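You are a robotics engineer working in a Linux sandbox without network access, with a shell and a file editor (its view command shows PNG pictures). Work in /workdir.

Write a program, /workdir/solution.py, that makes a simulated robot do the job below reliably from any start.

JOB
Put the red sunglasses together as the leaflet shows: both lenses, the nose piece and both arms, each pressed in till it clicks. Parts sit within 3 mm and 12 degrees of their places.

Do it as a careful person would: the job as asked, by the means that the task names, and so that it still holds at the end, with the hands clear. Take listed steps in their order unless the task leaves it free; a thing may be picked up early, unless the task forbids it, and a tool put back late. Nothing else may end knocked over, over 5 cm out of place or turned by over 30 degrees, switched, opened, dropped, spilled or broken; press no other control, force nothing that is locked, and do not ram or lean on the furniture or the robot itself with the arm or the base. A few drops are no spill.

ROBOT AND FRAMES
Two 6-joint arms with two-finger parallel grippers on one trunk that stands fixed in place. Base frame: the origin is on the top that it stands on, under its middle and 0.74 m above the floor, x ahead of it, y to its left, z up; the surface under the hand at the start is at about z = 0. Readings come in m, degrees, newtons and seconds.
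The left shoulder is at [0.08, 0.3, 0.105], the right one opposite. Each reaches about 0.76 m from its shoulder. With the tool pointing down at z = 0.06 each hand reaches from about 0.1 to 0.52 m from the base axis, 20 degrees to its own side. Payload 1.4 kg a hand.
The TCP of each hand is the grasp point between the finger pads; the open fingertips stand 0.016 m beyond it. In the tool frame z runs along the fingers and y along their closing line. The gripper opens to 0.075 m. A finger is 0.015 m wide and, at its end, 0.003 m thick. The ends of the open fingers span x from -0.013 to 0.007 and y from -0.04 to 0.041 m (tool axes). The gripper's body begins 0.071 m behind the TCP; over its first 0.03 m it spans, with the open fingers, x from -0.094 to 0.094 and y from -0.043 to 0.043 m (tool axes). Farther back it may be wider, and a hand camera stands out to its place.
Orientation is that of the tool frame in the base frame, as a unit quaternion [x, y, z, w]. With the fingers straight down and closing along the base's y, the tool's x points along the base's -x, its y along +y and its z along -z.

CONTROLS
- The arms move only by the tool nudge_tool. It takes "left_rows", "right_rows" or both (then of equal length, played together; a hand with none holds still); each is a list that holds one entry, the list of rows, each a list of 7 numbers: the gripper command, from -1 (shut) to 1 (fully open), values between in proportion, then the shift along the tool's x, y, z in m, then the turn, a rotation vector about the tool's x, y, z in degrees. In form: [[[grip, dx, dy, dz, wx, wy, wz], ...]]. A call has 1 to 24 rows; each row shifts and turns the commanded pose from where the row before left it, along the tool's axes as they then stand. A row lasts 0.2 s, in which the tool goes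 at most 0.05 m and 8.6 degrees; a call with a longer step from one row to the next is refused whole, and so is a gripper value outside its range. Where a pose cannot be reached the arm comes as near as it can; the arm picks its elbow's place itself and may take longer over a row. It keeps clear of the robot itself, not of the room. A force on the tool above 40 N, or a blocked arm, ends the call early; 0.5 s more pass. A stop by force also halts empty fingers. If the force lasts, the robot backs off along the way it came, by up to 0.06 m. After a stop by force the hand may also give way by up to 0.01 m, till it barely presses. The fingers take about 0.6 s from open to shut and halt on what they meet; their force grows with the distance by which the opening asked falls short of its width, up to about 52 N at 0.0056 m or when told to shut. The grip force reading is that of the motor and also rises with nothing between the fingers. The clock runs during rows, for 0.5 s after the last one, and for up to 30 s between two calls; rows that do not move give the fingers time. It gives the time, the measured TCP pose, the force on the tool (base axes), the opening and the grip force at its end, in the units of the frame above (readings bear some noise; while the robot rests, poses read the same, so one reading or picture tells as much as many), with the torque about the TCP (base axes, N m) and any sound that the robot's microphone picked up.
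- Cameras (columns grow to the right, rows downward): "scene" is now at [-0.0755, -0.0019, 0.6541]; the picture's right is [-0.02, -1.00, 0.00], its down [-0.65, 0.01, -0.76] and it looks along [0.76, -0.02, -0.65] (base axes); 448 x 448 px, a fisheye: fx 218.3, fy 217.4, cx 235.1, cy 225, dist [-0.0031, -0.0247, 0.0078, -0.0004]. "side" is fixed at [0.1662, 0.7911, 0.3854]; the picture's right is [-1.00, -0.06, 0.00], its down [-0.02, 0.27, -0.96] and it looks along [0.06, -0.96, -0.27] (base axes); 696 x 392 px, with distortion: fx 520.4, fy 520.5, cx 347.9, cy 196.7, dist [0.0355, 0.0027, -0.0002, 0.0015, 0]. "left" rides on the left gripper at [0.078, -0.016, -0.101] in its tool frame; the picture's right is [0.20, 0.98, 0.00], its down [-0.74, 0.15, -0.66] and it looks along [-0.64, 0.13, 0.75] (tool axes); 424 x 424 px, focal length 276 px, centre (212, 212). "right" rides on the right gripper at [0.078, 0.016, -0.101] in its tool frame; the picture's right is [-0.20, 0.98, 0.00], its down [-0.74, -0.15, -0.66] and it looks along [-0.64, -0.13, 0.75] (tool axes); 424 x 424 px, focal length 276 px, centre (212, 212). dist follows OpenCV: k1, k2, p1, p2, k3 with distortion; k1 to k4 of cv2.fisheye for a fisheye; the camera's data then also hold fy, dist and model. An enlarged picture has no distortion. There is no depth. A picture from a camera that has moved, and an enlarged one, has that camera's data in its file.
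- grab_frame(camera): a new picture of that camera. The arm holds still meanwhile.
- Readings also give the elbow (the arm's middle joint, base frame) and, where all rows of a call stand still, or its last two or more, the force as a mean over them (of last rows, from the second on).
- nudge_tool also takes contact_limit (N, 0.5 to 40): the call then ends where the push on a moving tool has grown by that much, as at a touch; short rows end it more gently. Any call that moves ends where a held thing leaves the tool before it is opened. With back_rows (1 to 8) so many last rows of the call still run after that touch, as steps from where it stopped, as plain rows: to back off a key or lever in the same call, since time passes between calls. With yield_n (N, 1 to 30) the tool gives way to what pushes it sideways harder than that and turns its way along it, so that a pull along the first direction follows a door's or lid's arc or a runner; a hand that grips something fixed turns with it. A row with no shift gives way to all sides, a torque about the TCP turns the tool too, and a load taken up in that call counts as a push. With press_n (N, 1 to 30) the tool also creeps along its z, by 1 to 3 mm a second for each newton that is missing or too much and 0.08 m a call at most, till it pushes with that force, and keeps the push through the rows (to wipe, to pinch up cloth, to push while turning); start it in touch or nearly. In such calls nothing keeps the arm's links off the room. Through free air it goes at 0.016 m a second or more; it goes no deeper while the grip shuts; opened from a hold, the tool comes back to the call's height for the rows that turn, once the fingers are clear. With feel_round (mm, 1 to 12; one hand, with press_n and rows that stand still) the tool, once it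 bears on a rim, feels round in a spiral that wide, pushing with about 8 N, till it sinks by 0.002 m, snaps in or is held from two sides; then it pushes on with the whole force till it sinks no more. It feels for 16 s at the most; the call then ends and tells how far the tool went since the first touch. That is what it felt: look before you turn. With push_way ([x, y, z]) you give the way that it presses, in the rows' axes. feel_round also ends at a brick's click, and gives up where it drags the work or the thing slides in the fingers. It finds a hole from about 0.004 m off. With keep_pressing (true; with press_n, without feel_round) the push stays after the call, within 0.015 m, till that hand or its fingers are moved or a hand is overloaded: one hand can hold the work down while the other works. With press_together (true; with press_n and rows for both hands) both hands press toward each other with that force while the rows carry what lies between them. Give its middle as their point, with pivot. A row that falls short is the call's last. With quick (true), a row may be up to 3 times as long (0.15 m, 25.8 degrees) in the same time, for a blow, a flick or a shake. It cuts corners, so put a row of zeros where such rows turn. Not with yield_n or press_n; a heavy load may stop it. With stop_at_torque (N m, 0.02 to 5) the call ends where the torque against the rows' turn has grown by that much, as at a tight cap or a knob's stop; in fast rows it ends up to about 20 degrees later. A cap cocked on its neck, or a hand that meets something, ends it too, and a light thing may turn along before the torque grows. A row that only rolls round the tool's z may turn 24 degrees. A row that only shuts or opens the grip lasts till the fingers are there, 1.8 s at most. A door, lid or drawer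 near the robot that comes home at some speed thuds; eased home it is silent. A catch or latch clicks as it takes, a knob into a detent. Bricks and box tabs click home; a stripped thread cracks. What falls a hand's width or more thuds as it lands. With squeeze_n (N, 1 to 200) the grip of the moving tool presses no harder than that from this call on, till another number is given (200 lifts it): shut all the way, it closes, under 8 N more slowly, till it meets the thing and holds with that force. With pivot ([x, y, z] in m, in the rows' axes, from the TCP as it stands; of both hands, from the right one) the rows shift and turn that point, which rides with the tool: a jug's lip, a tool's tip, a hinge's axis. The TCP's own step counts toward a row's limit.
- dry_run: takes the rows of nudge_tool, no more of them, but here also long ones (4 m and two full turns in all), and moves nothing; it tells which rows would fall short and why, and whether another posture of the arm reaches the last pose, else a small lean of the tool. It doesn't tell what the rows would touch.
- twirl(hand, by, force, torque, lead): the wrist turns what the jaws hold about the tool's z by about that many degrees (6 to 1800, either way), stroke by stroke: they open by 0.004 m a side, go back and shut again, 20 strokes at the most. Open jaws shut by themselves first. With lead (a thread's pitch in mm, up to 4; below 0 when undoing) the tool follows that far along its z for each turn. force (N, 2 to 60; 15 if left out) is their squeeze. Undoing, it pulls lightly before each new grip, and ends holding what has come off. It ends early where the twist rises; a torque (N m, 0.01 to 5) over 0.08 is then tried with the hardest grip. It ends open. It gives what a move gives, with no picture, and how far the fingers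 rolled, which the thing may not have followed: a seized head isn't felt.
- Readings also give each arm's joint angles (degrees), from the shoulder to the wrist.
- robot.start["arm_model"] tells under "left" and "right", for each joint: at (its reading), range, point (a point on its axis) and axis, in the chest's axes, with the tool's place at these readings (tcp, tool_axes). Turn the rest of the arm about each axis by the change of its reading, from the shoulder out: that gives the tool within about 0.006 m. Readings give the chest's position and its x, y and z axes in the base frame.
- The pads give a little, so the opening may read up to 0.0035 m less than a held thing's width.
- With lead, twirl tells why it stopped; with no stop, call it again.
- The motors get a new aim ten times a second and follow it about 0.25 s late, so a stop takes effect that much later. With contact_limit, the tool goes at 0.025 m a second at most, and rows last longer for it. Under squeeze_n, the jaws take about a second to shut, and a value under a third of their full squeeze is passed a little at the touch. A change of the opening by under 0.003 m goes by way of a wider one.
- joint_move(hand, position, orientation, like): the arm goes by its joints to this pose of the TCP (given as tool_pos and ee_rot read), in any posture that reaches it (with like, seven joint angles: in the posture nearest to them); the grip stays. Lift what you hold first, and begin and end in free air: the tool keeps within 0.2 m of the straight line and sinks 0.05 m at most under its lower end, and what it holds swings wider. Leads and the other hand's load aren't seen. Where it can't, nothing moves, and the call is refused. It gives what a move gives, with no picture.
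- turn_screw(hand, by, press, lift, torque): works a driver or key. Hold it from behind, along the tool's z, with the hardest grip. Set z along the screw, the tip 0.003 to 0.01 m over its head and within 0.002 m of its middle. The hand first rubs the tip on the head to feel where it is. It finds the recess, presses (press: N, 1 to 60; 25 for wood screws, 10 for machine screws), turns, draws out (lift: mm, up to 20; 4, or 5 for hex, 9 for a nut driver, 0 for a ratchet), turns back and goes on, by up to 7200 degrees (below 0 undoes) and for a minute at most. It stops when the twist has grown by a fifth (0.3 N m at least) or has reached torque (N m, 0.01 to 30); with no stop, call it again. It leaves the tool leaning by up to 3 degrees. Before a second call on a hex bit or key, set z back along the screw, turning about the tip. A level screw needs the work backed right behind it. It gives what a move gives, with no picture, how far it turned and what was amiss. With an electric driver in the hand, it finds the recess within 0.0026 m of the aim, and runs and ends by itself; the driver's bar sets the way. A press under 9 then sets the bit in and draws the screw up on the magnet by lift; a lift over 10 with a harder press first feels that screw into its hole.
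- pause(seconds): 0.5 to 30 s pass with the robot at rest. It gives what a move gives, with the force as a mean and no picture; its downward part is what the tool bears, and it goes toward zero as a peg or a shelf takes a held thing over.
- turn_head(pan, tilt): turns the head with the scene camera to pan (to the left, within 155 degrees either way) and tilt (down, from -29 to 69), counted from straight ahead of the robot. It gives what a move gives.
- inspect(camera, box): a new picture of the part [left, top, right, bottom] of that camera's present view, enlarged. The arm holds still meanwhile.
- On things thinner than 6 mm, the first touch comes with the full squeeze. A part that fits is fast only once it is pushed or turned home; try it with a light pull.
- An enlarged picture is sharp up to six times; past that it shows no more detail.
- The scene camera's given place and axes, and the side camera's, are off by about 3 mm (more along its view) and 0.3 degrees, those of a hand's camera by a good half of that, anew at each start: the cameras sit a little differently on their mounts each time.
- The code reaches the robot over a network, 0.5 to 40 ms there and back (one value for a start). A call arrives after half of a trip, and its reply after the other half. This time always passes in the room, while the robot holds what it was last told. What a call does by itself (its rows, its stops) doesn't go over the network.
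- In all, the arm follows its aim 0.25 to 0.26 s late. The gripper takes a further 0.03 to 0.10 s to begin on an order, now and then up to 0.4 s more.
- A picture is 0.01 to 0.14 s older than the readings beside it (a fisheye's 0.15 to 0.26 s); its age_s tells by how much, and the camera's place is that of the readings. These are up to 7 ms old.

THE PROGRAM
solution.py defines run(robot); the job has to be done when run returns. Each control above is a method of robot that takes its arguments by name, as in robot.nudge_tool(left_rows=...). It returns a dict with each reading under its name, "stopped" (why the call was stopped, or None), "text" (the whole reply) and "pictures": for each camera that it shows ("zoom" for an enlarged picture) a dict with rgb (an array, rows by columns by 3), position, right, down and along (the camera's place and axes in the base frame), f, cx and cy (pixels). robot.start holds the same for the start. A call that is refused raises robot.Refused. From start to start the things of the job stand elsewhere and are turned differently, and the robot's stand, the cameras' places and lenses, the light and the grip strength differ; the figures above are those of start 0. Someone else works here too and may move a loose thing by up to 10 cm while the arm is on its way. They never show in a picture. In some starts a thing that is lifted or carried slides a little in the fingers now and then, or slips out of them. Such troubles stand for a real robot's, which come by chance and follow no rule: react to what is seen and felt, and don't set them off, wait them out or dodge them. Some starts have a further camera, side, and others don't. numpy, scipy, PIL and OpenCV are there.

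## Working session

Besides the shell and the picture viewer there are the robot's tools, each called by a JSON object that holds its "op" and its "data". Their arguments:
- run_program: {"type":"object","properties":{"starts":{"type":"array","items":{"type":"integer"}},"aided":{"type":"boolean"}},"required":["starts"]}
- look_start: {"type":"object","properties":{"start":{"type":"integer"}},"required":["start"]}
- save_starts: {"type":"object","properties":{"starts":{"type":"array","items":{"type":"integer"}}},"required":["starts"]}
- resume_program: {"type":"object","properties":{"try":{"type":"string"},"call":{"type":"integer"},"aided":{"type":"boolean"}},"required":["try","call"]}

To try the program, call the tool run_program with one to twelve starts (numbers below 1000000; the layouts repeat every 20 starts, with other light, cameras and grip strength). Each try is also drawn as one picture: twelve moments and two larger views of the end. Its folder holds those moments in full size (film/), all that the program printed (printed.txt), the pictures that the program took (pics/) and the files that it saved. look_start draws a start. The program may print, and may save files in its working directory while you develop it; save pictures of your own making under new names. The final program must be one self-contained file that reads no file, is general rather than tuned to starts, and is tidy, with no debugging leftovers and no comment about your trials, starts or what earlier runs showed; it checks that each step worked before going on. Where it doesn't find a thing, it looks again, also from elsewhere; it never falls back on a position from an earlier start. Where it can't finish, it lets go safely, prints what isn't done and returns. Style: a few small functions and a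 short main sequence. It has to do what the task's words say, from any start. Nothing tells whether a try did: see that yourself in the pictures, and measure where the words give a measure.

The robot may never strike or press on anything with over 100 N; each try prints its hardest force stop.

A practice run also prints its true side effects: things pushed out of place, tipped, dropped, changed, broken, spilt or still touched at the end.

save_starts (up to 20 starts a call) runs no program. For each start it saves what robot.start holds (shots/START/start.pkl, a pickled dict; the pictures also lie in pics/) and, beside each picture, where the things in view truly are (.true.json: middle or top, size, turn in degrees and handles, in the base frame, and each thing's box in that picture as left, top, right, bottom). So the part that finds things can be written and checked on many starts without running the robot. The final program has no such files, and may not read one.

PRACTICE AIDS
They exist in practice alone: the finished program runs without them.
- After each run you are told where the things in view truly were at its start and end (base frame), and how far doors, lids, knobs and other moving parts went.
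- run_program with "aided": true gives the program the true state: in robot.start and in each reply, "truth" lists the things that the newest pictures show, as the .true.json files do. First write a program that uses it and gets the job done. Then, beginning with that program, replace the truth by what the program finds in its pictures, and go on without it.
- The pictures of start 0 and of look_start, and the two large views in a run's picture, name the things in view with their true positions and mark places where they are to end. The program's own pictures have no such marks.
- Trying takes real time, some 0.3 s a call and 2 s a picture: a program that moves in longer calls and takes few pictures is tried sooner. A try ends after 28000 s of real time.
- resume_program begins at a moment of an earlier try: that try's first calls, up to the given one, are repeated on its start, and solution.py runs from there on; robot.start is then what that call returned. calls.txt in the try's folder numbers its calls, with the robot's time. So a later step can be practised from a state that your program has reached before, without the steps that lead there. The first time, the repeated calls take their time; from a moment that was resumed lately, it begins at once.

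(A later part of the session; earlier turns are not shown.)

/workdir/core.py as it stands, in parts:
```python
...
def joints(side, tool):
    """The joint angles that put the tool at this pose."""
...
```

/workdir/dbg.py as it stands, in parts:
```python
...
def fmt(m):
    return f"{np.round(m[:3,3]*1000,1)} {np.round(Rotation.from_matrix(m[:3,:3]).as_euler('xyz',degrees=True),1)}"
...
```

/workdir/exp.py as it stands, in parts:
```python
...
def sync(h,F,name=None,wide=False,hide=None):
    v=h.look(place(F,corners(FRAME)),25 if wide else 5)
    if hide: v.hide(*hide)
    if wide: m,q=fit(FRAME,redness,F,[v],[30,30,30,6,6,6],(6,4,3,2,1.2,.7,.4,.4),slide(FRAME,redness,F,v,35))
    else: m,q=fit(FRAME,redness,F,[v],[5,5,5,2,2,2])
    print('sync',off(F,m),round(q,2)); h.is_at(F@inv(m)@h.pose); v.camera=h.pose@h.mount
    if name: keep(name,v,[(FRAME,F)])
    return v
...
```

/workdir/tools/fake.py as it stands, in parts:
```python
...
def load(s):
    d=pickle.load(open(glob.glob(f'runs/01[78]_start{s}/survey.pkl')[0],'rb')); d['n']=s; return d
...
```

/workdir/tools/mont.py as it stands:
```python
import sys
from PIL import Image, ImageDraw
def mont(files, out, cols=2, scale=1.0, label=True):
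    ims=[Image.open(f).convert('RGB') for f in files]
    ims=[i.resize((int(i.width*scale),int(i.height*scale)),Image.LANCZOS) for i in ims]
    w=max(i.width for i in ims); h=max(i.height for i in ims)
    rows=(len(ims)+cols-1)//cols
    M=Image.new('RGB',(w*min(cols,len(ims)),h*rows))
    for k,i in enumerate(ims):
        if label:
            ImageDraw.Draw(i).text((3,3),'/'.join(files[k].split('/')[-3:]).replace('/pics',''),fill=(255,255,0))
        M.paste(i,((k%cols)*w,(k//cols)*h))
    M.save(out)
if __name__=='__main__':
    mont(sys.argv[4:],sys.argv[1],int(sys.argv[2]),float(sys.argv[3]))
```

```bash
cd /workdir; cat src/i_bench.py src/j_plan.py
```

```text
class Bench:
    """What is known of the work area: the board, the frame, the loose parts and the seats that they belong in."""

    def __init__(self, robot):
        self.robot, self.hands = robot, [Hand(robot, 'left'), Hand(robot, 'right')]
        self.board = self.half = self.frame = None
        self.fixtures, self.loose, self.hints, self.seated, self.empty = [], [], [], [], list(SEATS)

    def things(self):
        """Everything that rests on the bench."""
        return [self.frame] * (self.frame is not None) + self.seated + self.fixtures + self.loose

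    def other(self, hand):
        return self.hands[hand is self.hands[0]]

    def floor(self, points, margin=4):
        """The height to stay above: the board, the bare table round it, and room for unknown things farther out."""
        beyond = abs(place(inv(self.board), points)[..., :2]) - self.half
        outside = np.where((beyond[..., 1] > 0.07) | (points[..., 0] < -0.02), 0.06, 0)
        return np.where(beyond.max(-1) < margin * MM, BOARD_TOP, outside)

    def furniture(self):
        """Balls round the head's post and the leaflet, which leans away behind the board."""
        post = [balls_on(np.insert(oval(r, r, count=24), 2, z, 1) * MM, np.eye(4), 9)
                for r, z in ((47, 10), (47, 24), (47, 38), (43, 58), (32, 76), (28, 96))]
        leaflet = np.array([(25 + 0.6 * z, y, z) for y in range(-320, 321, 20) for z in range(0, 270, 20)]) * MM
        return [*post, rod((0, 0, 0.1), (-0.15, 0, 0.45), 24), balls_on(leaflet, self.board @ pose((self.half[0], 0, 0)), 12)]

    def room(self, hand, width=None, skip=()):
        """The room round a hand as it is now or, given a width, round the empty hand with the other one gone."""
        balls = self.furniture() + [thing.balls for thing in self.things() if thing not in skip]
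        if width is not None:
            return Room(hand.side, width, np.concatenate(balls), self.floor)
        other = self.other(hand)
        balls += [other.balls()] + ([carried(other).balls] if other.load else [])
        return Room(hand.side, hand.width, np.concatenate(balls), self.floor, hand.load and place(hand.load.pose, corners(hand.load.shape)))

    def view(self, hand, picture, target=None):
        """A hand's picture, with the hands and whatever may be confused with the target masked out."""
        view = View(picture, hand.camera, hand.gain)
        for each in self.hands:
            each.mask_in(view, own=each is hand)
        loads = [carried(each) for each in self.hands if each.load and each.load is not target]
        target = next((carried(each) for each in self.hands if target and each.load is target), target)
        for thing in self.things() + loads if target else []:
            nearer = thing.kind in (BLOCK, TEMPLE) and view.depth(thing.middle) < view.depth(target.middle)
            alike = {thing.kind, target.kind} <= {FRAME, TEMPLE}
            if thing is not target and (nearer or alike or target.kind is FRAME or thing.block is target):
                view.hide(thing.shape, thing.pose, 1.0)
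        return view

    def survey(self):
        """Find everything afresh in the head's view."""
        self.robot.turn_head(pan=0, tilt=62)
        view = overview(self.robot)
        if self.board is None:
            self.board, self.half = find_board(view)
        for hand in self.hands:
            hand.mask_in(view, arm=True)
        view.hide_hull(self.furniture()[2][:, :3] * [1.25, 1.25, 1])
        view.hide_hull(self.furniture()[0][:, :3] * [1.25, 1.25, 0])
        frames = self.find(view, FRAME, 1, enough=0.55)
        if not frames:
            raise Trouble('the frame is not to be seen')
        for thing in self.seated:
            thing.pose = frames[0].pose @ inv(self.frame.pose) @ thing.pose
        self.frame, self.loose, self.hints = frames[0], [], []
        if not self.fixtures:
            self.fixtures = self.find(view, BLOCK, 2)
            self.fixtures += [Thing(STAND, lens.pose) for lens in self.find(view, LENS, 2, STAND_HEIGHT)]
        self.gather(view)

    def gather(self, view):
        """Add the loose parts that the view shows."""
        standing = [standing_arm(view, block) for block in self.fixtures if block.kind is BLOCK]
        self.loose += [arm for arm in standing if arm and not near(arm.middle, self.loose)][:self.missing(TEMPLE)]
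        for kind in (LENS, NOSE, TEMPLE):
            for thing in self.things():
                if thing.kind is not STAND and (thing.kind is not FRAME or kind is TEMPLE):
                    view.hide(thing.shape, thing.pose, 1.5)
            self.loose += self.find(view, kind, self.missing(kind))

    def missing(self, kind):
        known = self.loose + [hand.load for hand in self.hands if hand.load]
        return sum(seat.kind is kind for seat in self.empty) - sum(thing.kind is kind for thing in known)

    def find(self, view, kind, count, raised=0, enough=0.75):
        """Up to so many things of this kind, the most convincing first. Doubtful places are kept as hints."""
        results, stands = [], [thing for thing in self.fixtures if thing.kind is STAND and kind is LENS]
        for spot in blobs(view, kind, BOARD_TOP + kind.rests[0][2, 3] + 8 * MM) if count > 0 else []:
            level = float(self.floor(spot, 0)) + (STAND_HEIGHT if near(spot, stands) else raised) * MM
            lean = 15 if self.floor(spot, kind.radius) != self.floor(spot, -kind.radius) else 0.5
            if level < 0.05 and place(inv(self.board), spot)[0] < self.half[0] + 15 * MM:
                m, quality = recognise(view, kind, spot, level, lean)
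                results += [(quality, Thing(kind, m, max(lean, 1)))] if quality > 0.4 else []
        found = []
        for quality, thing in sorted(results, key=lambda result: -result[0]):
            if len(found) < count and not near(thing.middle, found, 20):
                (found if quality > enough else self.hints).append(thing)
        return found


def near(point, things, mm=12):
    return [thing for thing in things if norm((thing.middle - point)[:2]) < mm * MM]


def carried(hand):
    """The hand's load, at its pose in the base frame."""
    return Thing(hand.load.kind, hand.pose @ hand.load.pose)


# ---------------------------------------------------------------- planning

LIFT = {LENS: 25, NOSE: 25, TEMPLE: 37}
Plan = namedtuple('Plan', 'thing hand grip stop')


def ways(bench, kind, at, skip, lift=0):
    """The hands and grips that can take or leave a part at this pose, each with a mark for its clearance."""
    marks = {}
    for hand, opening in itertools.product(bench.hands, {grip.opening for grip in GRIPS[kind]}):
        room = bench.room(hand, opening, skip)
        for grip in (grip for grip in GRIPS[kind] if grip.opening == opening):
            tools = [shift(z=(lift or LIFT[kind]) * share) @ at @ grip.pose for share in (0, 0.5, 1)]
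            if room.height(tools[0]) > -1 and all(hand.reaches(tool, 3) for tool in tools):
                gap = min(map(room.gap, tools))
                if gap > 2:
                    marks[hand, grip] = -60 / min(gap, 20) - 30 * norm(at[:2, 3] - [0.06, 0.3 * hand.side])
    return marks


def free_spots(bench, thing):
    """Poses in which to set a part down, on a clear patch of the board to either side of the frame."""
    others = np.concatenate([other.points for other in bench.things() if other is not thing])[::5, :2]

    def appeal(spot):
        return min(norm(others - spot[:2, 3], axis=1).min() / MM, thing.kind.radius + 50) - 0.15 * apart(spot, bench.frame.pose)[0]

    patches = [max((bench.board @ shift(x, y * side) for x in range(-120, 121, 20) for y in range(20, 241, 20)), key=appeal)
               for side in (1, -1)]
    rests = thing.kind.rests[:1 if thing.pose[2, 2] > 0.8 else None]
    return [patch @ turn('z', yaw) @ rest for rest in rests for patch in patches for yaw in range(0, 360, 30)]


def plan(bench, seat):
    """Which part to take for a seat and how; stop is where to set it down first, if no one grip will do."""
    kind, goal = seat.kind, bench.frame.pose @ seat.pose
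    low = [bench.frame] + [thing for thing in bench.seated if thing.kind is not TEMPLE]
    onward = {way: (mark, None) for way, mark in ways(bench, kind, goal, low, seat.clear).items()}
    things = sorted((thing for thing in bench.loose if thing.kind is kind), key=lambda thing: norm(thing.middle - goal[:3, 3]))
    for thing in things:
        poses = [thing.pose, thing.pose @ turn('z', 180)] if kind is LENS else [thing.pose]
        takes, stops = [(at, way, mark) for at in poses for way, mark in ways(bench, kind, at, [thing]).items()], None
        for _ in range(4 if takes else 0):
            options = [(mark + onward[way][0] - way[1].price, at, way) for at, way, mark in takes if way in onward]
            if options:
                _, thing.pose, way = max(options, key=lambda option: option[0])
                return Plan(thing, *way, onward[way][1])
            stops = stops or [(spot, ways(bench, kind, spot, [thing])) for spot in free_spots(bench, thing)]
            onward = farther_back(onward, stops)
    raise Trouble(f'no way to take the {seat.name}')


def farther_back(onward, stops):
    """Add the grips that lead on to the seat by one more stop on the board."""
    more = {}
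    for spot, marks in stops:
        rest = [marks[way] + onward[way][0] - way[1].price for way in marks if way in onward]
        for way, mark in marks.items() if rest else []:
            if way not in more or mark + max(rest) > more[way][0]:
                more[way] = mark + max(rest), spot
    return {**more, **onward}


def viewpoints(bench, hand, points, margin, across=None):
    """Poses that give the hand's camera the points in plain sight, the best first; across: a camera to differ from."""
    room, target, options = bench.room(hand), points.mean(0), []
    balls = room.balls[(room.balls[:, 2] > target[2] + 8 * MM) & (norm(room.balls[:, None, :3] - points, axis=2).min(1) > 6 * MM)]
    line = -hand.mount[:3, 3] / norm(hand.mount[:3, 3])
    for bearing, tilt, distance in itertools.product(range(0, 360, 15), (-25, -10, 10), (80, 130, 190, 260)):
        tool = pose(target) @ turn('yz', tilt, bearing) @ DOWN @ shift(*-distance * line)
        if hand.reaches(tool, 5) and room.free(tool) > margin:
            eye = (tool @ hand.mount)[:3, 3]
            mark = in_sight(eye, points, balls) - distance / 1500 - apart(hand.pose, tool)[0] / 2000
            if across is not None:
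                mark += norm(np.cross(eye - target, across - target)) / norm(eye - target) / norm(across - target)
            options.append((mark, tool))
    return [tool for _, tool in sorted(options, key=lambda option: -option[0])]


def in_sight(eye, points, balls):
    """The share of the points that no ball hides from the eye."""
    rays, towards = points - eye, balls[:, :3] - eye
    along = np.clip(towards @ rays.T / (rays ** 2).sum(1), 0, 1)
    misses = norm(towards[:, None] - along[..., None] * rays, axis=2) - balls[:, 3:]
    return np.mean(misses.min(0, initial=1) > 2 * MM)
```

```bash
cd /workdir; cat src/k_work.py; cat dev.py; cat tools/build.sh tools/ed.py tools/fake.py
```

```text
# ---------------------------------------------------------------- looking with the hands

def go_and_watch(bench, hand, points, margin=18, across=None):
    for tool in viewpoints(bench, hand, thinned(points, 12), margin, across)[:4]:
        try:
            route = plan_route(hand, tool, bench.room(hand), margin)
        except Trouble:
            continue
        return follow(hand, route)
    raise Trouble(f'no place for the {hand.name} hand to look from')


def sight_frame(bench, hand, reach, also=np.empty((0, 3))):
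    """Correct a hand's pose by the frame, which may show up to reach millimetres off. Returns the picture."""
    frame = bench.frame
    picture = hand.look(np.r_[frame.points, also], reach)
    for reach in sorted({reach, 4}, reverse=True):
        view = bench.view(hand, picture, frame)
        start = slide(frame.shape, redness, [frame.pose], view, reach)[0]
        seen, quality = fit(frame.shape, redness, frame.pose, [view], (reach, reach, reach, 2, 2, 3), (5, 3, 2, 1.2, 0.7, 0.5), start)
        if quality < 0.55:
            raise Trouble('the frame is not where it was')
        hand.correct(frame.pose @ inv(seen))
    return picture


def sight_thing(bench, hand, thing, reach):
    """Correct a hand's position by a thing that shows up to reach millimetres off, and the thing's attitude."""
    thing = thing.block or thing
    view = bench.view(hand, hand.look(thing.points, reach + 3), thing)
    start = slide(thing.shape, thing.kind.tint, [thing.pose], view, reach)[0]
    seen, quality = fit(thing.shape, thing.kind.tint, thing.pose, [view], (reach, reach, reach, thing.lean, thing.lean, 8), start=start)
    if quality < 0.55:
        raise Trouble(f'the {thing.kind.name} is not where it was')
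    error = pose(thing.middle - place(seen, thing.kind.middle))
    hand.correct(error)
    thing.pose = error @ seen


def sight_load(bench, hand, reach, enough):
    """Measure with both cameras where the load is in relation to the frame. Returns whether it showed well enough."""
    kind, watcher = hand.load.kind, bench.other(hand)
    pictures = [sight_frame(bench, each, reach, lower_part(carried(hand))) for each in (hand, watcher)]
    views = [bench.view(each, picture, hand.load) for each, picture in zip((hand, watcher), pictures)]
    start = guess = carried(hand).pose
    seen, quality = fit(kind.shape, kind.tint, guess, views, (0.5,) * 6, (2, 1.5, 1, 0.7, 0.5, 0.5))
    if quality < 0.85:
        for view in views * 2:
            start = slide(kind.shape, kind.tint, [start], view, 6)[0]
        wide = fit(kind.shape, kind.tint, guess, views, (4,) * 6, (4, 3, 2, 1.5, 1, 0.7, 0.5, 0.5), start)
        seen, quality = wide if wide[1] > quality + 0.1 else (seen, quality)
    if quality > enough:
        hand.load.pose = inv(hand.pose) @ seen
    return quality > enough


def lower_part(thing):
    points = thing.points
    return points[points[:, 2] < points[:, 2].min() + 55 * MM]


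def search(bench, kind):
    """Look with the hands for a part that the head does not see: at doubtful places first, then all over the board."""
    patches = [thing.middle for thing in bench.hints if thing.kind is kind][:3]
    patches += [place(bench.board, np.array([x, y, 0]) * MM) for y in (0, 130, -130, 260, -260) for x in (80, -60, -200)]
    for patch in patches:
        if any(thing.kind is kind for thing in bench.loose):
            return
        hand = bench.hands[int(patch[1] < 0)]
        park(bench, bench.other(hand))
        points = patch + brick(-15, 15, -15, 15, 0, 0)
        try:
            go_and_watch(bench, hand, points)
            sight_thing(bench, hand, min(near(patch, [thing for thing in bench.fixtures if thing.kind is BLOCK], 80), key=id), 12)
        except (Trouble, ValueError):
            pass
        bench.gather(bench.view(hand, hand.look(points, 70)))
    raise Trouble(f'no {kind.name} is to be seen')


# ---------------------------------------------------------------- the steps

def park(bench, hand):
    travel(hand, links(hand.side, hand.home + hand.offsets)[3], bench.room(hand))
    if not hand.load and hand.grip < 1:
        hand.jaws(75)


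def hover(bench, thing, hand, grip):
    """Bring the hand over a part. Returns whether it lies as was thought."""
    expected = thing.pose
    park(bench, bench.other(hand))
    hand.jaws(grip.opening)
    travel(hand, shift(z=25) @ thing.pose @ grip.pose, bench.room(hand))
    sight_thing(bench, hand, thing, 14)
    return apart(expected, thing.pose)[1] < 6


def take(bench, thing, hand, grip):
    """Pick up the part under the hand and lift it clear."""
    kind = thing.kind
    for height in (12, 3, 0):
        hand.settle(shift(z=height) @ thing.pose @ grip.pose, 5)
        sight_thing(bench, hand, thing, 4)
    hand.settle(thing.pose @ grip.pose, 5)
    hand.jaws(0, squeeze_n=grip.squeeze)
    if abs(hand.width - grip.width) > 2.5:
        raise Trouble(f'the {kind.name} was not caught (width {hand.width:.1f} mm)')
    bench.loose.remove(thing)
    hand.load, hand.hold = Thing(kind, inv(hand.pose) @ thing.pose), grip
    hand.settle(shift(z=LIFT[kind]) @ hand.pose, 4, within=3)


def let_go(hand):
    """Open the jaws and rise from the part. Returns the part."""
    thing, hand.load = carried(hand), None
    hand.jaws(hand.hold.width + 9)
    hand.settle(shift(z=22) @ hand.pose, 5, within=3)
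    hand.jaws(hand.hold.opening)
    return thing


def set_down(bench, hand, spot):
    travel(hand, shift(z=16) @ spot @ inv(hand.load.pose), bench.room(hand))
    hand.press(3)
    hand.correct(shift(z=(spot[2, 3] - carried(hand).pose[2, 3]) / MM))
    bench.loose.append(let_go(hand))


def come_down(hand, tool):
    """Go to a nearby pose from above, and always from the same side, so that the joints' play is taken up alike."""
    sideways = np.cross([0, 0, 1], tool[:3, 3] - [0.06, 0.3 * hand.side, 0])
    path = [shift(*sideways / norm(sideways) * aside) @ shift(z=up) @ tool for aside, up in ((0, 5), (4, 8), (2, 6), (0, 4), (0, 2), (0, 0))]
    if not hand.play(hand.rows(between(hand.pose, path[0], 5, 3) + path[1:])):
        raise Trouble(f'the {hand.name} hand was stopped')


def line_up(bench, hand, seat):
    """Measure the load well over its seat, then bring it just short of it, to within about half a millimetre sideways."""
    goal = bench.frame.pose @ seat.pose @ shift(z=seat.entry + 1.5)
    if not sight_load(bench, hand, 15, 0.5):
        raise Trouble(f'the {seat.name} is not to be seen in the hand')
    for attempt in range(12):
        come_down(hand, goal @ inv(hand.load.pose))
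        sight_load(bench, hand, 4, 0.78)
        seen = carried(hand).pose
        error = offset(goal, seen)[:3] / MM
        if norm(error[:2]) < 0.4 + 0.05 * attempt and abs(error[2]) < 1.2 and apart(goal, seen)[1] < 2:
            return
    raise Trouble(f'the {seat.name} could not be lined up')


def clicks(hand, force):
    hand.press(force)
    return 'snap' in hand.heard or 'click' in hand.heard


def plug_in(bench, hand, seat):
    """Press a nose piece or an arm home while holding it."""
    goal = bench.frame.pose @ seat.pose
    for _ in range(4):
        line_up(bench, hand, seat)
        hand.move(shift(z=-4) @ hand.pose, 1.01)
        for force in (5, 8, 12, 16):
            if clicks(hand, force):
                return let_go(hand)
            sight_load(bench, hand, 4, 0.78)
            if offset(goal, carried(hand).pose)[2] / MM > seat.entry - 2:
                break
        hand.move(shift(z=seat.clear) @ goal @ inv(hand.load.pose), 4)
    raise Trouble(f'the {seat.name} does not go in')


def lay_in(bench, hand, seat):
    """Lay a lens in its rim, then press it home with the shut fingers."""
    goal = bench.frame.pose @ seat.pose
    line_up(bench, hand, seat)
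    hand.move(shift(z=-1.5) @ hand.pose, 1)
    above = goal @ shift(z=10) @ hand.hold.pose
    let_go(hand)
    hand.jaws(0)
    hand.settle(above, 5)
    if not any(clicks(hand, force) for force in (5, 8, 12)):
        raise Trouble(f'the {seat.name} does not go in')
    hand.settle(shift(z=25) @ hand.pose, 5, within=3)
    hand.jaws(75)


def fetch(bench, seat):
    """Get a part for this seat into a hand, in a grip that lets it be fitted. Returns the hand."""
    for _ in range(8):
        search(bench, seat.kind)
        thing, hand, grip, stop = plan(bench, seat)
        if hover(bench, thing, hand, grip):
            take(bench, thing, hand, grip)
            if stop is None:
                return hand
            set_down(bench, hand, stop)
    raise Trouble(f'the {seat.name} could not be turned round')


def fit_part(bench, seat):
    hand = next((hand for hand in bench.hands if hand.load), None) or fetch(bench, seat)
    goal = bench.frame.pose @ seat.pose
    travel(hand, shift(z=seat.clear) @ goal @ inv(hand.load.pose), bench.room(hand))
    sight_frame(bench, hand, 22)
    go_and_watch(bench, bench.other(hand), lower_part(Thing(seat.kind, shift(z=seat.entry) @ goal)), across=hand.camera[:3, 3])
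    hand.heard = ''
    (lay_in if seat.kind is LENS else plug_in)(bench, hand, seat)
    bench.seated.append(Thing(seat.kind, goal))
    bench.empty.remove(seat)


def get_bearings(bench):
    """Find everything, and let each hand learn by the frame where it truly is."""
    bench.survey()
    for hand in bench.hands:
        hand.find_mount()
        go_and_watch(bench, hand, bench.frame.points, 30)
        sight_frame(bench, hand, 40)


def back_off(bench):
    """After a mishap, rise from the work and clear the head's view."""
    for hand in bench.hands:
        if hand.load and abs(hand.width - hand.hold.width) > 3:
            hand.load = None
        if not hand.load and hand.grip == -1:
            hand.jaws(hand.width + 9)
        if bench.room(hand).free(hand.pose) < 12:
            hand.move(shift(z=22) @ hand.pose, 5)
    for hand in bench.hands:
        park(bench, hand)


def run(robot):
    bench = Bench(robot)
    get_bearings(bench)
    for _ in range(8):
        try:
            while bench.empty:
                fit_part(bench, bench.empty[0])
            break
        except Trouble as trouble:
            print(f'Trying again: {trouble}.')
            back_off(bench)
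            bench.survey()
    back_off(bench)
    print('Not fitted: ' + ', '.join(seat.name for seat in bench.empty) if bench.empty else 'All five parts have clicked in.')
"""Development wrapper: runs core with tracing."""
import sys,time,traceback
sys.path.insert(0,'/workdir')
import core
from dbg import *
S=dict(n=0,robot=None,calls=0,t=0)
_fit=core.fit
def fit(shape,tint,guess,views,doubt,*a,**k):
    m,q=_fit(shape,tint,guess,views,doubt,*a,**k); who=sys._getframe(1)
    name=who.f_code.co_name
    if name.startswith(('sight','check')):
        S['n']+=1; h=who.f_locals.get('hand'); tag=f"{S['n']:03d}_{name[6:]}"
        if name!='sight_frame' or q<.75 or doubt[0]>4: print(f"   {tag} {h.name[0]} q{q:.2f}",off(guess,m))
        if name!='sight_frame' or q<.75 or doubt[0]>4:
            ims=[]
            for v in views:
                im=overlay(v,[(shape,m)],1); im[v.hidden]=im[v.hidden]*.75+[0,0,50]; ims.append(im)
            cv2.imwrite(tag+'.jpg',np.hstack(ims)[...,::-1])
    return m,q
core.fit=fit
def trace(name,after=None):
    f=getattr(core,name)
    def g(*a,**k):
        h=next((x for x in a if isinstance(x,Hand)),None)
        if not after: print(f"[{S['calls']} t{S['t']:.0f}] {name}",h.name if h else '',*[x.name for x in a if isinstance(x,Seat)])
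        r=f(*a,**k)
        if after: print(f"[{S['calls']} t{S['t']:.0f}] {name}",after(r,h,a))
        return r
    setattr(core,name,g)
for n in ('fit_part','set_down','back_off','hover'): trace(n)
trace('plan',lambda p,h,a:f"{p.hand.name} grip {GRIPS[p.thing.kind].index(p.grip)} at {fmt(p.thing.pose)} stop {p.stop is not None and fmt(p.stop)}")
trace('take',lambda r,h,a:f"w {h.width:.1f} held {off(inv(h.hold.pose),h.load.pose)}")
trace('go_and_watch',lambda r,h,a:f"{h.name} {fmt(h.pose)}")
trace('clicks',lambda r,h,a:f"{a[1]} {r} {h.heard} F {h.reply[h.name+'_ft_force']} {fmt(h.pose)}")
def seen(r,h,a):
    b=a[0]; return f'{r} err '+off(b.frame.pose@b.empty[0].pose,carried(h).pose)
trace('sight_load',seen)
_survey=Bench.survey
def survey(b):
    S['bench']=b; _survey(b); print(f"[{S['calls']}] survey",'; '.join(f"{t.kind.name} {fmt(t.pose)}" for t in [b.frame]+b.loose),'hints',[(t.kind.name,np.round(t.middle*1000)) for t in b.hints])
Bench.survey=survey
_correct=Hand.correct; LOG=[]
def correct(h,e):
    _correct(h,e); fr=sys._getframe(1); LOG.append((h.side,h.reading,h.pose,fr.f_code.co_name,fr.f_locals.get('quality'),fr.f_locals.get('reach'),h.mount,getattr(fr.f_locals.get('thing'),'kind',FRAME).name))
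Hand.correct=correct
class Spy:
    def __init__(s,r): s.r=r; s.start=r.start; s.Refused=r.Refused
    def __getattr__(s,n):
        f=getattr(s.r,n)
        def g(**k):
            r=f(**k); S['calls']+=1; S['t']=r.get('t',S['t'])
            extra=[l for l in r['text'].split('\n') if l.startswith('heard')]
            if r.get('stopped') or extra: print(f"[{S['calls']}] !!",n,r.get('stopped'),extra,r.get('left_ft_force'),r.get('right_ft_force'))
            return r
        return g
def run(robot):
    t=time.process_time()
    try: core.run(Spy(robot))
    except Exception: print(traceback.format_exc()[-900:])
    pickle.dump(LOG,open('sync.pkl','wb'))
    print('calls',S['calls'],'t',S['t'],'cpu',round(time.process_time()-t))
def quiet(robot):
    import contextlib,io
    with open('log.txt','w',buffering=1) as f, contextlib.redirect_stdout(f): run(robot)
    L=open('log.txt').read().split('\n')
    print('\n'.join([l[:110] for l in L if l.startswith(('Trying','Not fit','All five','calls')) or 'Error' in l or 'Trouble:' in l][-7:]))
cd /workdir; cat src/[a-z]_*.py > core.py
def edit(p,*pairs):
    p='/workdir/src/'+p; s=open(p).read()
    for a,b in pairs:
        assert s.count(a)==1,(p,s.count(a),a); s=s.replace(a,b)
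    open(p,'w').write(s)
import sys; sys.path.insert(0,'/workdir'); sys.path.insert(0,'/workdir/tools')
from dbg import *
import glob,time
class R:
    def __init__(s,d): s.d=d; s.k=0; s.start=dict(d['start'],pictures=pickle.load(open(f"shots/{d['n']}/start.pkl",'rb'))['pictures'])
    def turn_head(s,**k): return s.start
    def grab_frame(s,camera): return {'pictures':{'scene':s.d['whole']}}
    def inspect(s,camera,box): s.k+=1; return {'pictures':{'zoom':s.d['tiles'][(s.k-1)%6]}}
def load(s):
    d=pickle.load(open(glob.glob(f'runs/01[78]_start{s}/survey.pkl')[0],'rb')); d['n']=s; return d
def sheet(ims,cols,out='view/a.png'):
    h=max(i.shape[0] for i in ims); w=max(i.shape[1] for i in ims); ims=[np.pad(i,((0,h-i.shape[0]),(0,w-i.shape[1]),(0,0))) for i in ims]
    ims+=[np.zeros_like(ims[0])]*(-len(ims)%cols)
    cv2.imwrite(out,np.vstack([np.hstack(ims[i:i+cols]) for i in range(0,len(ims),cols)])[...,::-1])
def put(h,m,width=None):
    h.reply=dict(h.reply,**{h.name+'_tool_pos':m[:3,3],h.name+'_ee_rot':Rotation.from_matrix(m[:3,:3]).as_quat()})
    if width: h.reply[h.name+'_width']=width*MM
```

```bash
cd /workdir; cat dbg.py; ls runs/022_start10 | head -80; cat runs/022_start10/log.txt | cut -c1-170 | grep -v '^   ' | head -80
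```

```text
from core import *
import pickle
np.set_printoptions(precision=2,suppress=True,linewidth=200)
def fmt(m):
    return f"{np.round(m[:3,3]*1000,1)} {np.round(Rotation.from_matrix(m[:3,:3]).as_euler('xyz',degrees=True),1)}"
def off(a,b):
    o=offset(a,b); return f"{np.round(o[:3]*1000,2)} {np.round(np.degrees(o[3:]),1)}"
def overlay(view,items,scale=1.5):
    im=cv2.resize(view.picture['rgb'],None,fx=scale,fy=scale,interpolation=cv2.INTER_CUBIC)
    for (shape,m),col in zip(items,[(255,255,0),(0,255,255),(255,0,255),(255,255,255)]*3):
        try: P,_=view.outline(shape,m,2)
        except IndexError: continue
        for u in (view.pixels(place(m,P))+.5)*scale-.5: im[int(round(u[1])),int(round(u[0]))]=col
    return im
def keep(name,view,items,scale=1.5):
    cv2.imwrite(name+'.png',overlay(view,items,scale)[...,::-1])
def say(h,tag=''):
    r=h.reply; extra=[l for l in r['text'].split('\n') if not l.startswith(('t:','left_','right_','chest','head','left joints','right joints'))]
    print(tag,r['t'],fmt(h.pose),'F',r[h.name+'_ft_force'],'w',round(h.width,1),r[h.name+'_gripper_force'],extra)
def truth(reply,name):
    return [pose(np.array([*t['centre'][:2],t['foot_top_z'][0]]))@turn('z',t['yaw']+90) for t in reply['truth'] if t['name']==name]
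001_frame.jpg
003_frame.jpg
005_thing.jpg
006_thing.jpg
007_thing.jpg
008_thing.jpg
009_frame.jpg
011_frame.jpg
013_frame.jpg
015_load.jpg
016_load.jpg
019_load.jpg
020_load.jpg
023_load.jpg
024_load.jpg
027_load.jpg
028_load.jpg
029_thing.jpg
030_thing.jpg
031_thing.jpg
032_thing.jpg
033_frame.jpg
035_frame.jpg
037_frame.jpg
039_load.jpg
040_load.jpg
043_load.jpg
044_load.jpg
047_load.jpg
048_load.jpg
051_load.jpg
052_load.jpg
053_thing.jpg
054_thing.jpg
055_thing.jpg
056_thing.jpg
057_thing.jpg
058_thing.jpg
059_thing.jpg
060_thing.jpg
calls.txt
film
film.png
log.txt
pics
printed.txt
solution.py
sync.pkl
[8] survey frame [276.4  15.6   8. ] [0.  0.  0.2]; arm [ 357.2 -125.1   12. ] [-1.4 -0.6 -0.8]; arm [356.1 156.3  12. ] [-0.8 -0.6  0.5]; lens [246.6 166.   18.8] [-0.  
[13 t14] go_and_watch left [220.8  29.   65.4] [179.6  10.  150.2]
[16 t18] go_and_watch right [ 300.9 -220.9  129.5] [179.9  24.4 -75.7]
[17 t18] fit_part  left lens
[17 t18] plan left grip 1 at [246.6 166.   18.8] [-0.   0.1 -1.3] stop False
[17 t18] hover left
[38 t40] take w 38.0 held [-0.09 -0.66  0.43] [0.  0.  0.3]
[41 t46] go_and_watch right [ 298.2 -185.5  137.1] [-179.8   24.5  -75.5]
[43 t46] sight_load True err [ 5.44  1.35 31.99] [-0.8 -0.4  0.4]
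[46 t48] sight_load False err [-0.32  1.17  8.76] [0.3 0.7 0. ]
[49 t51] sight_load False err [-1.18  0.25  6.29] [ 0.   0.1 -0.2]
[52 t53] sight_load False err [0.26 0.38 6.25] [-0.1  0.1 -0. ]
[62] !! nudge_tool None ['heard: snap'] [2.4, -3.0, 7.2] [0.0, 0.3, 0.8]
[62 t68] clicks 5 True heard: snap F [2.4, -3.0, 7.2] [276.   49.9  28.1] [179.6   0.   90. ]
[65 t72] fit_part  right lens
[65 t72] plan right grip 0 at [ 247.5 -135.3   18.8] [0.  0.1 0.7] stop False
[65 t72] hover right
[89 t95] take w 38.1 held [-0.15 -0.53 -0.18] [ 0.  -0.1  0.1]
[92 t101] go_and_watch left [240.3 206.  139.8] [179.9  25.   90.8]
[94 t101] sight_load True err [-1.29  1.49 29.69] [0.7 0.4 2.5]
[97 t103] sight_load False err [-1.07 -1.05 10.08] [-0.3  0.6  0. ]
[100 t105] sight_load False err [-0.95 -0.69  5.27] [-0.1  0.4 -0.3]
[103 t108] sight_load False err [-0.15  0.36  5.36] [ 0.1  0.1 -0.1]
[114] !! nudge_tool None ['heard: snap'] [0.8, 0.3, -0.5] [1.5, 2.0, 5.6]
[114 t124] clicks 5 True heard: snap F [1.5, 2.0, 5.6] [276.8 -18.5  28.9] [179.9   0.2 -89.8]
[117 t129] fit_part  nose piece
[117 t129] plan left grip 13 at [ 291.1 -158.1    8. ] [   0.    -0.  -179.1] stop [378.4  41.9   8. ] [ 0.   0.  60.1]
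[117 t129] hover left
Trying again: the nose piece was not caught (width 0.0 mm).
[142 t163] back_off 
[156] survey frame [276.2  15.5   8. ] [ 0.   0.  -0.6]; arm [ 357.2 -125.1   12. ] [-1.4 -0.5 -0.8]; arm [356.2 156.3  12. ] [-0.8 -0.6  0.5]; nose piece [ 291.5 -158.1 
[156 t176] fit_part  nose piece
[156 t176] plan left grip 13 at [ 291.5 -158.1    8. ] [   0.    -0.  -179.4] stop [378.4  41.9   8. ] [ 0.   0.  60.1]
[156 t176] hover left
Trying again: the nose piece was not caught (width 0.0 mm).
[179 t210] back_off 
[192] survey frame [276.2  15.5   8. ] [ 0.   0.  -0.6]; arm [ 357.2 -125.1   12. ] [-1.4 -0.5 -0.8]; arm [356.2 156.3  12. ] [-0.8 -0.6  0.5]; nose piece [ 296.1 -158.3 
[192 t223] fit_part  nose piece
Trying again: no way to take the nose piece.
[192 t223] back_off 
[200] survey frame [276.2  15.5   8. ] [ 0.   0.  -0.6]; arm [ 357.2 -125.1   12. ] [-1.3 -0.5 -0.8]; arm [356.2 156.3  12. ] [-0.8 -0.6  0.5]; nose piece [ 296.1 -158.3 
[200 t226] fit_part  nose piece
Trying again: no way to take the nose piece.
[200 t226] back_off 
[208] survey frame [276.2  15.5   8. ] [ 0.   0.  -0.6]; arm [ 357.2 -125.1   12. ] [-1.4 -0.5 -0.8]; arm [356.2 156.3  12. ] [-0.8 -0.6  0.5]; nose piece [ 296.1 -158.3 
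[208 t230] fit_part  nose piece
Trying again: no way to take the nose piece.
[208 t230] back_off 
[216] survey frame [276.2  15.5   8. ] [ 0.   0.  -0.6]; arm [ 357.2 -125.1   12. ] [-1.4 -0.6 -0.8]; arm [356.2 156.3  12. ] [-0.8 -0.6  0.5]; nose piece [ 296.1 -158.3 
[216 t234] fit_part  nose piece
Trying again: no way to take the nose piece.
[216 t234] back_off 
[224] survey frame [276.2  15.5   8. ] [ 0.   0.  -0.6]; arm [ 357.2 -125.1   12. ] [-1.4 -0.6 -0.8]; arm [356.2 156.3  12. ] [-0.8 -0.6  0.5]; nose piece [ 296.1 -158.3 
[224 t239] fit_part  nose piece
Trying again: no way to take the nose piece.
[224 t239] back_off 
[232] survey frame [276.2  15.5   8. ] [ 0.   0.  -0.6]; arm [ 357.2 -125.1   12. ] [-1.4 -0.6 -0.8]; arm [356.2 156.3  12. ] [-0.8 -0.6  0.5]; nose piece [ 296.1 -158.3 
[232 t242] fit_part  nose piece
Trying again: no way to take the nose piece.
[232 t242] back_off 
[240] survey frame [276.2  15.5   8. ] [ 0.   0.  -0.6]; arm [ 357.2 -125.1   12. ] [-1.4 -0.5 -0.8]; arm [356.2 156.3  12. ] [-0.8 -0.6  0.5]; nose piece [ 296.1 -158.3 
[240 t246] back_off 
Not fitted: nose piece, left arm, right arm
calls 240 t 246.0 cpu 48
```

```bash
cd /workdir; cat runs/022_start13/log.txt | cut -c1-150 | head -90
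```

```text
[8] survey frame [277.9 -19.8   8. ] [-0.   0.1  0.3]; arm [ 359.2 -159.4   12. ] [-1.5 -0.6  0. ]; arm [357.3 121.6  12. ] [-0.7 -0.5  1.1]; lens [ 2
[12 t13] go_and_watch left [276.8  13.6  81.3] [179.7 -10.2  75. ]
   001_frame l q0.95 [3.62 5.64 8.05] [2.7 0.7 0.4]
[16 t17] go_and_watch right [ 183.9 -238.4  127.8] [-179.7   25.1 -104.9]
   003_frame r q0.94 [  1.34 -10.49   5.06] [ 1.1  0.2 -2.4]
[17 t17] fit_part  left lens
[17 t17] plan left grip 1 at [247.7 130.8  18.8] [-0.  -0.  -0.1] stop False
[17 t17] hover left
   005_thing l q0.99 [-3.84  0.07 -5.99] [ 0.4 -0.2  0.4]
   006_thing l q0.97 [ 0.3   0.82 -0.16] [-0.6 -0.2  0.3]
   007_thing l q0.99 [-0.34 -0.7  -0.46] [-0.   0.1 -0.1]
   008_thing l q0.94 [-0.37  0.13  0.3 ] [0.  0.1 0. ]
[38 t38] take w 38.4 held [ 0.01  0.11 -0.07] [0.  0.2 0.1]
   009_frame l q0.99 [ 0.76 -1.03  4.34] [ 0.1 -0.2  0. ]
[42 t44] go_and_watch right [ 241.4 -219.3  133.3] [179.8  24.9 -89.8]
   011_frame l q0.99 [ 0.55  0.32 -0.31] [-0.1 -0.1  0. ]
   013_frame r q0.88 [-0.95 -0.2  -5.16] [-0.6  0.3  0.1]
   015_load l q0.71 [-0.07  0.01  0.76] [ 0.4 -0.2 -0.1]
   016_load l q0.70 [-0.09  0.17  1.21] [-0.4  0.6  0.5]
[44 t44] sight_load True err [ 1.86  2.   27.09] [ 0.1 -0.1 -0.1]
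   019_load l q0.67 [ 0.09 -0.2  -0.  ] [-0.7  0.1  0.1]
   020_load l q0.73 [-0.01 -0.3   0.19] [-1.4 -0.4 -0.7]
[47 t47] sight_load False err [-1.36  0.49  7.65] [0.6 0.5 0. ]
   023_load l q0.71 [ 0.23 -0.26 -0.1 ] [-0.1  0.2  0.1]
   024_load l q0.73 [ 0.08 -0.36  0.21] [-1.1 -0.2 -1. ]
[50 t49] sight_load False err [-1.02  0.51  5.42] [0.1 0.3 0. ]
   027_load l q0.69 [ 0.12 -0.28  0.04] [-0.5  0.2  0.1]
   028_load l q0.69 [ 0.09 -0.38  0.22] [-1.1 -0.2 -0.2]
[53 t51] sight_load False err [ 0.76 -0.38  5.99] [-0.   0.2  0.1]
   031_load l q0.74 [ 0.26 -0.26 -0.03] [-0.4  0.2  0.2]
   032_load l q0.76 [ 0.19 -0.29  0.23] [-1.   0.   0.3]
[56 t53] sight_load False err [-1.54 -0.99  6.76] [-0.2 -0.  -0.1]
   035_load l q0.64 [ 0.19 -0.26 -0.08] [-0.3  0.2  0.1]
   036_load l q0.68 [ 0.18 -0.35  0.25] [-1.2 -0.3 -0. ]
[59 t55] sight_load False err [-0.06  0.99  6.32] [-0.2 -0.1  0.1]
   039_load l q0.73 [ 0.21 -0.33 -0.3 ] [ 0.2 -0.2 -0. ]
   040_load l q0.67 [ 0.18 -0.23  0.06] [-0.6  0.3  0.1]
[62 t57] sight_load False err [-0.79  0.19  4.22] [0.3 0.2 0. ]
   043_load l q0.65 [ 0.18 -0.3  -0.12] [-0.2  0.2  0.1]
   044_load l q0.70 [-0.23 -0.35  0.35] [-1.2  0.4 -0.9]
[65 t60] sight_load False err [1.34 0.15 7.24] [ 0.2  0.  -0.1]
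   047_load l q0.67 [ 0.11 -0.29  0.07] [-0.5  0.2  0. ]
   048_load l q0.71 [ 0.21 -0.43  0.22] [-1.2 -0.6  0. ]
[68 t62] sight_load False err [-1.16  0.05  5.76] [-0.3 -0.2 -0.3]
   051_load l q0.61 [ 0.01 -0.28  0.07] [-0.5  0.1  0.1]
   052_load l q0.68 [-0.01 -0.39  0.26] [-1.2 -0.2  0.5]
[71 t64] sight_load False err [0.82 0.61 5.55] [0.  0.  0.2]
   055_load l q0.67 [ 0.24 -0.4  -0.21] [-0.4  0.2  0.1]
   056_load l q0.70 [ 0.23 -0.43  0.01] [-1.1  0.2  0.1]
[74 t66] sight_load False err [-0.23 -0.51  7.26] [-0.  -0.1  0.1]
   059_load l q0.72 [ 0.24 -0.41 -0.3 ] [ 0.1 -0.3 -0. ]
   060_load l q0.74 [ 0.24 -0.45 -0.32] [ 0.2 -1.  -0.5]
[77 t68] sight_load False err [-1.5   1.82  4.29] [0.2 0.1 0.1]
   063_load l q0.65 [ 0.1  -0.29 -0.09] [-0.1  0.2  0. ]
   064_load l q0.70 [-0.19 -0.33  0.37] [-1.2  0.3 -0.6]
[80 t70] sight_load False err [ 1.42 -1.27  7.29] [-0.  -0.1 -0.1]
Trying again: the left lens could not be lined up.
[80 t70] back_off 
[93] survey frame [277.9 -19.8   8. ] [-0.   0.1  0.3]; arm [ 359.2 -159.4   12. ] [-1.5 -0.6  0. ]; arm [357.3 121.7  12. ] [-0.8 -0.5  1.1]; lens [ 
[93 t84] fit_part  left lens
   065_frame l q0.96 [ 0.32  0.16 -0.02] [0.5 0.4 0. ]
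[100 t98] go_and_watch right [ 241.6 -218.4  133.4] [-179.9   25.   -89.9]
   067_frame l q0.99 [-0.23  0.78 -0.27] [-0.1 -0.  -0. ]
   069_frame r q0.92 [ 0.22  0.49 -0.97] [ 0. -0.  0.]
   071_load l q0.70 [ 0.03 -0.05 -0.12] [ 0.2 -0.1 -0. ]
   072_load l q0.68 [0.32 0.2  0.3 ] [-0.8  0.7  2.1]
[102 t98] sight_load True err [ 0.37 -1.44 30.79] [-0.  -0.5 -0.3]
   075_load l q0.65 [ 0.21 -0.22 -0.  ] [-0.4  0.3  0.1]
   076_load l q0.69 [ 0.1  -0.23  0.31] [-1.2  0.4 -0.2]
[105 t101] sight_load False err [-1.47 -2.01  6.12] [-0.   0.4  0. ]
   079_load l q0.70 [ 0.18 -0.25 -0.06] [-0.3  0.3  0.1]
   080_load l q0.69 [ 0.09 -0.33  0.22] [-1.2  0.2 -0.5]
[108 t103] sight_load False err [-0.9   0.54  5.65] [ 0.1  0.4 -0.1]
   083_load l q0.73 [ 0.23 -0.35 -0.21] [-0.  -0.2  0. ]
   084_load l q0.72 [ 0.08 -0.38  0.35] [-1.4 -0.2 -0.8]
[111 t105] sight_load False err [-1.46  0.84  4.12] [ 0.3  0.3 -0.2]
   087_load l q0.64 [ 0.13 -0.28 -0.1 ] [-0.2  0.2  0. ]
   088_load l q0.71 [-0.16 -0.34  0.4 ] [-1.4  0.4 -1.5]
[114 t108] sight_load False err [ 1.33 -1.46  7.34] [-0.4 -0.3  0.2]
   091_load l q0.67 [ 0.16 -0.25 -0.1 ] [-0.2  0.   0. ]
   092_load l q0.75 [ 0.05 -0.29  0.39] [-1.4 -0.  -0.5]
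[117 t110] sight_load False err [-1.75  0.8   6.2 ] [ 0.   0.  -0.1]
   095_load l q0.67 [ 0.16 -0.3  -0.1 ] [-0.2  0.1  0. ]
   096_load l q0.72 [-0.08 -0.32  0.41] [-1.5 -0.1 -1.3]
[120 t112] sight_load False err [ 0.61 -0.58  6.56] [-0.   0.1 -0. ]
   099_load l q0.65 [ 0.14 -0.21  0.  ] [-0.2  0.   0.1]
   100_load l q0.69 [-0.09 -0.21  0.5 ] [-1.2  0.1  0.2]
[123 t114] sight_load False err [1.38 0.13 5.8 ] [-0.  0.  0.]
   103_load l q0.68 [ 0.19 -0.37 -0.32] [-0.4  0.2  0. ]
   104_load l q0.69 [ 0.1  -0.44  0.05] [-1.3 -0.1 -0.8]
```

```bash
cd /workdir; grep -A6 'hover left' runs/022_start10/log.txt | tail -16 | cut -c1-150; python tools/mont.py view/a.png 4 0.75 runs/022_start10/05[3-9]_thing.jpg runs/022_start10/060_thing.jpg; cat runs/022_start10/printed.txt | tail -20; ls runs/022_start10/film
```

```text
--
[117 t129] hover left
   053_thing l q0.58 [17.22  9.02 12.46] [ 1.2 -0.2  0.7]
   054_thing l q0.97 [-0.95 -0.78  7.31] [2.9 0.7 0.7]
   055_thing l q0.95 [ 0.57 -1.32  0.52] [ 0.2  0.5 -0.1]
   056_thing l q0.94 [-0.16 -0.65  0.44] [0.1 0.  0. ]
Trying again: the nose piece was not caught (width 0.0 mm).
[142 t163] back_off 
--
[156 t176] hover left
   057_thing l q0.91 [-2.12  4.47 -1.85] [3.1 0.6 1.3]
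   058_thing l q0.96 [ 0.27 -2.49  1.28] [1.3 0.5 0.4]
   059_thing l q0.95 [ 0.69 -1.48  0.64] [ 0.   0.1 -0. ]
   060_thing l q0.95 [ 1.1  -0.06  0.2 ] [ 0.2 -0.  -0.2]
Trying again: the nose piece was not caught (width 0.0 mm).
[179 t210] back_off 
Trying again: no way to take the nose piece.
Trying again: no way to take the nose piece.
Trying again: no way to take the nose piece.
Trying again: no way to take the nose piece.
Trying again: no way to take the nose piece.
Not fitted: nose piece, left arm, right arm
calls 240 t 246.0 cpu 48
00_0s.png
01_24s.png
02_40s.png
03_62s.png
04_81s.png
05_103s.png
06_126s.png
07_164s.png
08_187s.png
09_223s.png
10_234s.png
11_247s.png
```

View /workdir/view/a.png

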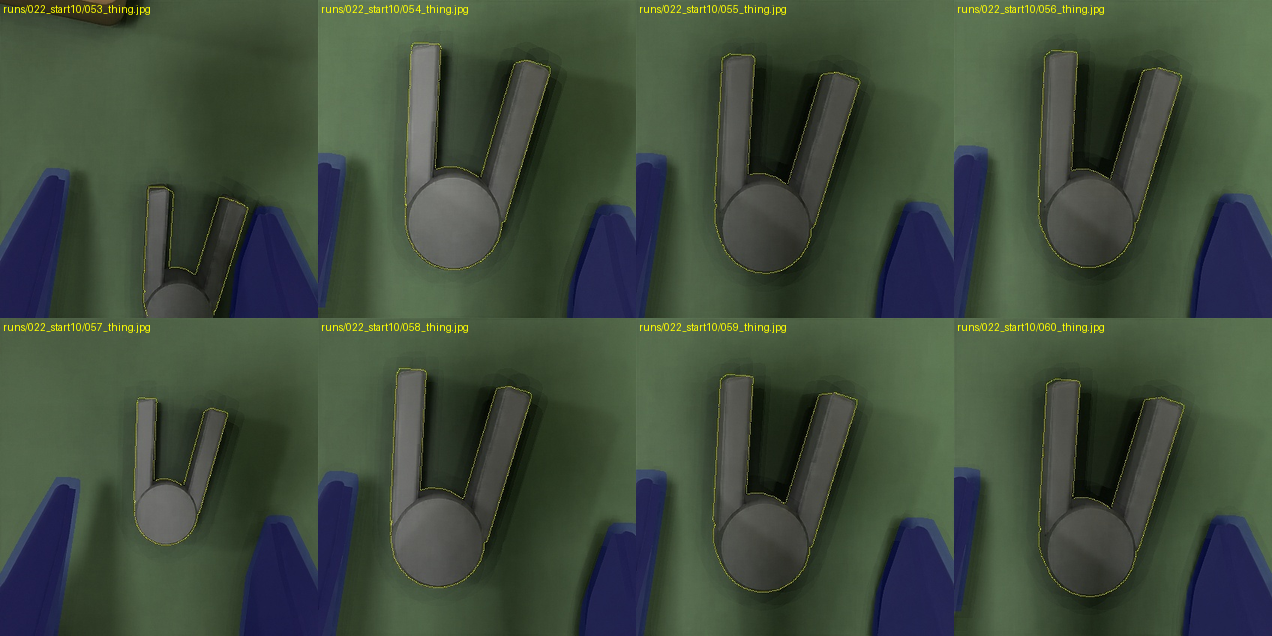

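```bash
cd /workdir; sed -n '116,146p' runs/022_start10/calls.txt | cut -c1-230; cat shots/10/pics/*scene*.true.json | head -c 1800; ls shots/10/pics
```

```text
116 127.0 s nudge_tool
117 128.7 s nudge_tool
118 137.8 s nudge_tool
119 140.1 s nudge_tool
120 143.7 s nudge_tool
121 147.3 s nudge_tool
122 147.3 s inspect
123 148.8 s nudge_tool
124 149.5 s nudge_tool
125 150.2 s nudge_tool
126 151.0 s nudge_tool
127 151.0 s inspect
128 151.8 s nudge_tool
129 152.6 s nudge_tool
130 153.4 s nudge_tool
131 154.1 s nudge_tool
132 154.2 s inspect
133 155.0 s nudge_tool
134 155.7 s nudge_tool
135 156.4 s nudge_tool
136 157.2 s nudge_tool
137 157.2 s inspect
138 158.2 s nudge_tool
139 159.0 s nudge_tool
140 159.7 s nudge_tool
141 160.4 s nudge_tool
142 162.6 s nudge_tool
143 163.9 s nudge_tool
144 165.5 s nudge_tool
145 170.3 s nudge_tool
146 172.4 s nudge_tool
{"time_s": 0.0, "things": [{"name": "dark lens", "centre": [0.244, 0.17, 0.024], "size": [0.051, 0.039, 0.004], "yaw": -90.0, "tilt": 0, "foot_top_z": [0.022, 0.026], "box": [185, 207, 202, 218]}, {"name": "sunglasses arm", "centre": [0.347, 0.162, 0.08], "size": [0.006, 0.028, 0.136], "yaw": -90.0, "tilt": 1, "foot_top_z": [0.012, 0.148], "box": [194, 165, 203, 185]}, {"name": "dark lens", "centre": [0.244, -0.13, 0.024], "size": [0.051, 0.039, 0.004], "yaw": -90.0, "tilt": 0, "foot_top_z": [0.022, 0.026], "box": [280, 213, 295, 225]}, {"name": "sunglasses arm", "centre": [0.347, -0.118, 0.08], "size": [0.006, 0.028, 0.136], "yaw": -90.0, "tilt": 1, "foot_top_z": [0.012, 0.148], "box": [282, 170, 291, 190]}, {"name": "nose piece", "centre": [0.296, -0.153, 0.015], "size": [0.018, 0.028, 0.014], "yaw": 92.0, "tilt": 0, "foot_top_z": [0.008, 0.022]}, {"name": "green work board", "centre": [0.334, 0.02, 0.019], "size": [0.64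, 0.33, 0.038], "yaw": -90.0, "tilt": 0, "foot_top_z": [0.0, 0.038], "box": [144, 161, 336, 246]}, {"name": "sunglasses frame", "centre": [0.274, 0.02, 0.016], "size": [0.147, 0.048, 0.015], "yaw": -90.0, "tilt": 0, "foot_top_z": [0.008, 0.023], "box": [218, 203, 264, 217]}, {"name": "leaflet", "centre": [0.627, 0.05, 0.133], "size": [0.42, 0.193, 0.265], "yaw": -91.0, "tilt": 0, "foot_top_z": [0.0, 0.265], "box": [178, 82, 306, 162]}]}000_left.json
000_left.png
000_left.true.json
000_right.json
000_right.png
000_right.true.json
000_scene.json
000_scene.png
000_scene.true.json
000_side.json
000_side.png
000_side.true.json
```

```bash
cd /workdir; cat > tools/t.py <<'E'
import sys; sys.path.insert(0,'/workdir')
from dbg import *
for s in (10,):
    L=pickle.load(open(f'runs/022_start{s}/sync.pkl','rb'))
    last=None
    for side,rd,p,who,q,reach,mount,kind in L:
        key=(side,np.round(rd[:3,3]/.02).tolist())
        if kind!='frame' or key!=last:
            print(side,kind,f'{q:.2f}',fmt(rd),'| d',np.round((p[:3,3]-rd[:3,3])*1000,1),np.round(np.degrees(Rotation.from_matrix(p[:3,:3]@rd[:3,:3].T).as_rotvec()),1),'q',np.round(joints(side,rd)),'off',np.round(joints(side,p)-joints(side,rd),1))
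        last=key
E
python tools/t.py | awk 'NR<8 || NR>40' | cut -c1-220
```

```text
1 frame 0.98 [220.8  29.   65.4] [179.6  10.  150.2] | d [  0.  -10.8  -2.1] [-0.8 -1.9  0.2] q [-58.  11. 105.  55.   5.  28.] off [-1.6  0.6 -0.3 -1.8  1.5  1.6]
-1 frame 0.89 [ 300.9 -220.9  129.5] [179.9  24.4 -75.7] | d [ 5.3 -1.9  2.2] [ 1.3 -2.6  1.2] q [ 12.  -4. 106.  79.  24.  93.] off [-1.2 -1.   0.6 -1.2  0.7  2.6]
1 lens 1.00 [240.8 171.6  61.7] [-178.     0.4   89. ] | d [  1.1 -10.   -3.9] [ 0.1 -2.2 -0.1] q [-43.  -2. 121.  62.  -2. -48.] off [-2.5  0.5  0.4 -2.5  1.6  2.4]
1 lens 1.00 [245.3 175.6  51.3] [-177.4   -0.6   89.3] | d [ 0.8 -9.7 -3.8] [ 0.1 -2.2 -0.1] q [-41.  -0. 122.  61.  -1. -49.] off [-2.5  0.4  0.5 -2.4  1.6  2.5]
1 lens 1.00 [245.7 175.4  41.5] [-177.7   -1.    89.7] | d [ 1.4 -8.6 -3.9] [ 0.1 -2.3 -0.1] q [-42.   1. 123.  58.  -1. -49.] off [-2.2  0.4  0.6 -2.5  1.6  2.2]
1 lens 1.00 [245.8 174.3  38.6] [-177.6   -1.    90. ] | d [ 1.  -9.  -3.8] [ 0.1 -2.3 -0.1] q [-42.   1. 124.  58.  -1. -48.] off [-2.4  0.4  0.5 -2.5  1.6  2.3]
1 frame 1.00 [280.6  63.1  59.2] [-177.8   -0.1   90.2] | d [ 1.1 -9.9 -3.1] [-1.1 -2.5  0.3] q [-51.  21.  94.  66.  -2. -39.] off [-1.4 -0.2  0.8 -3.   1.2  1.7]
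```

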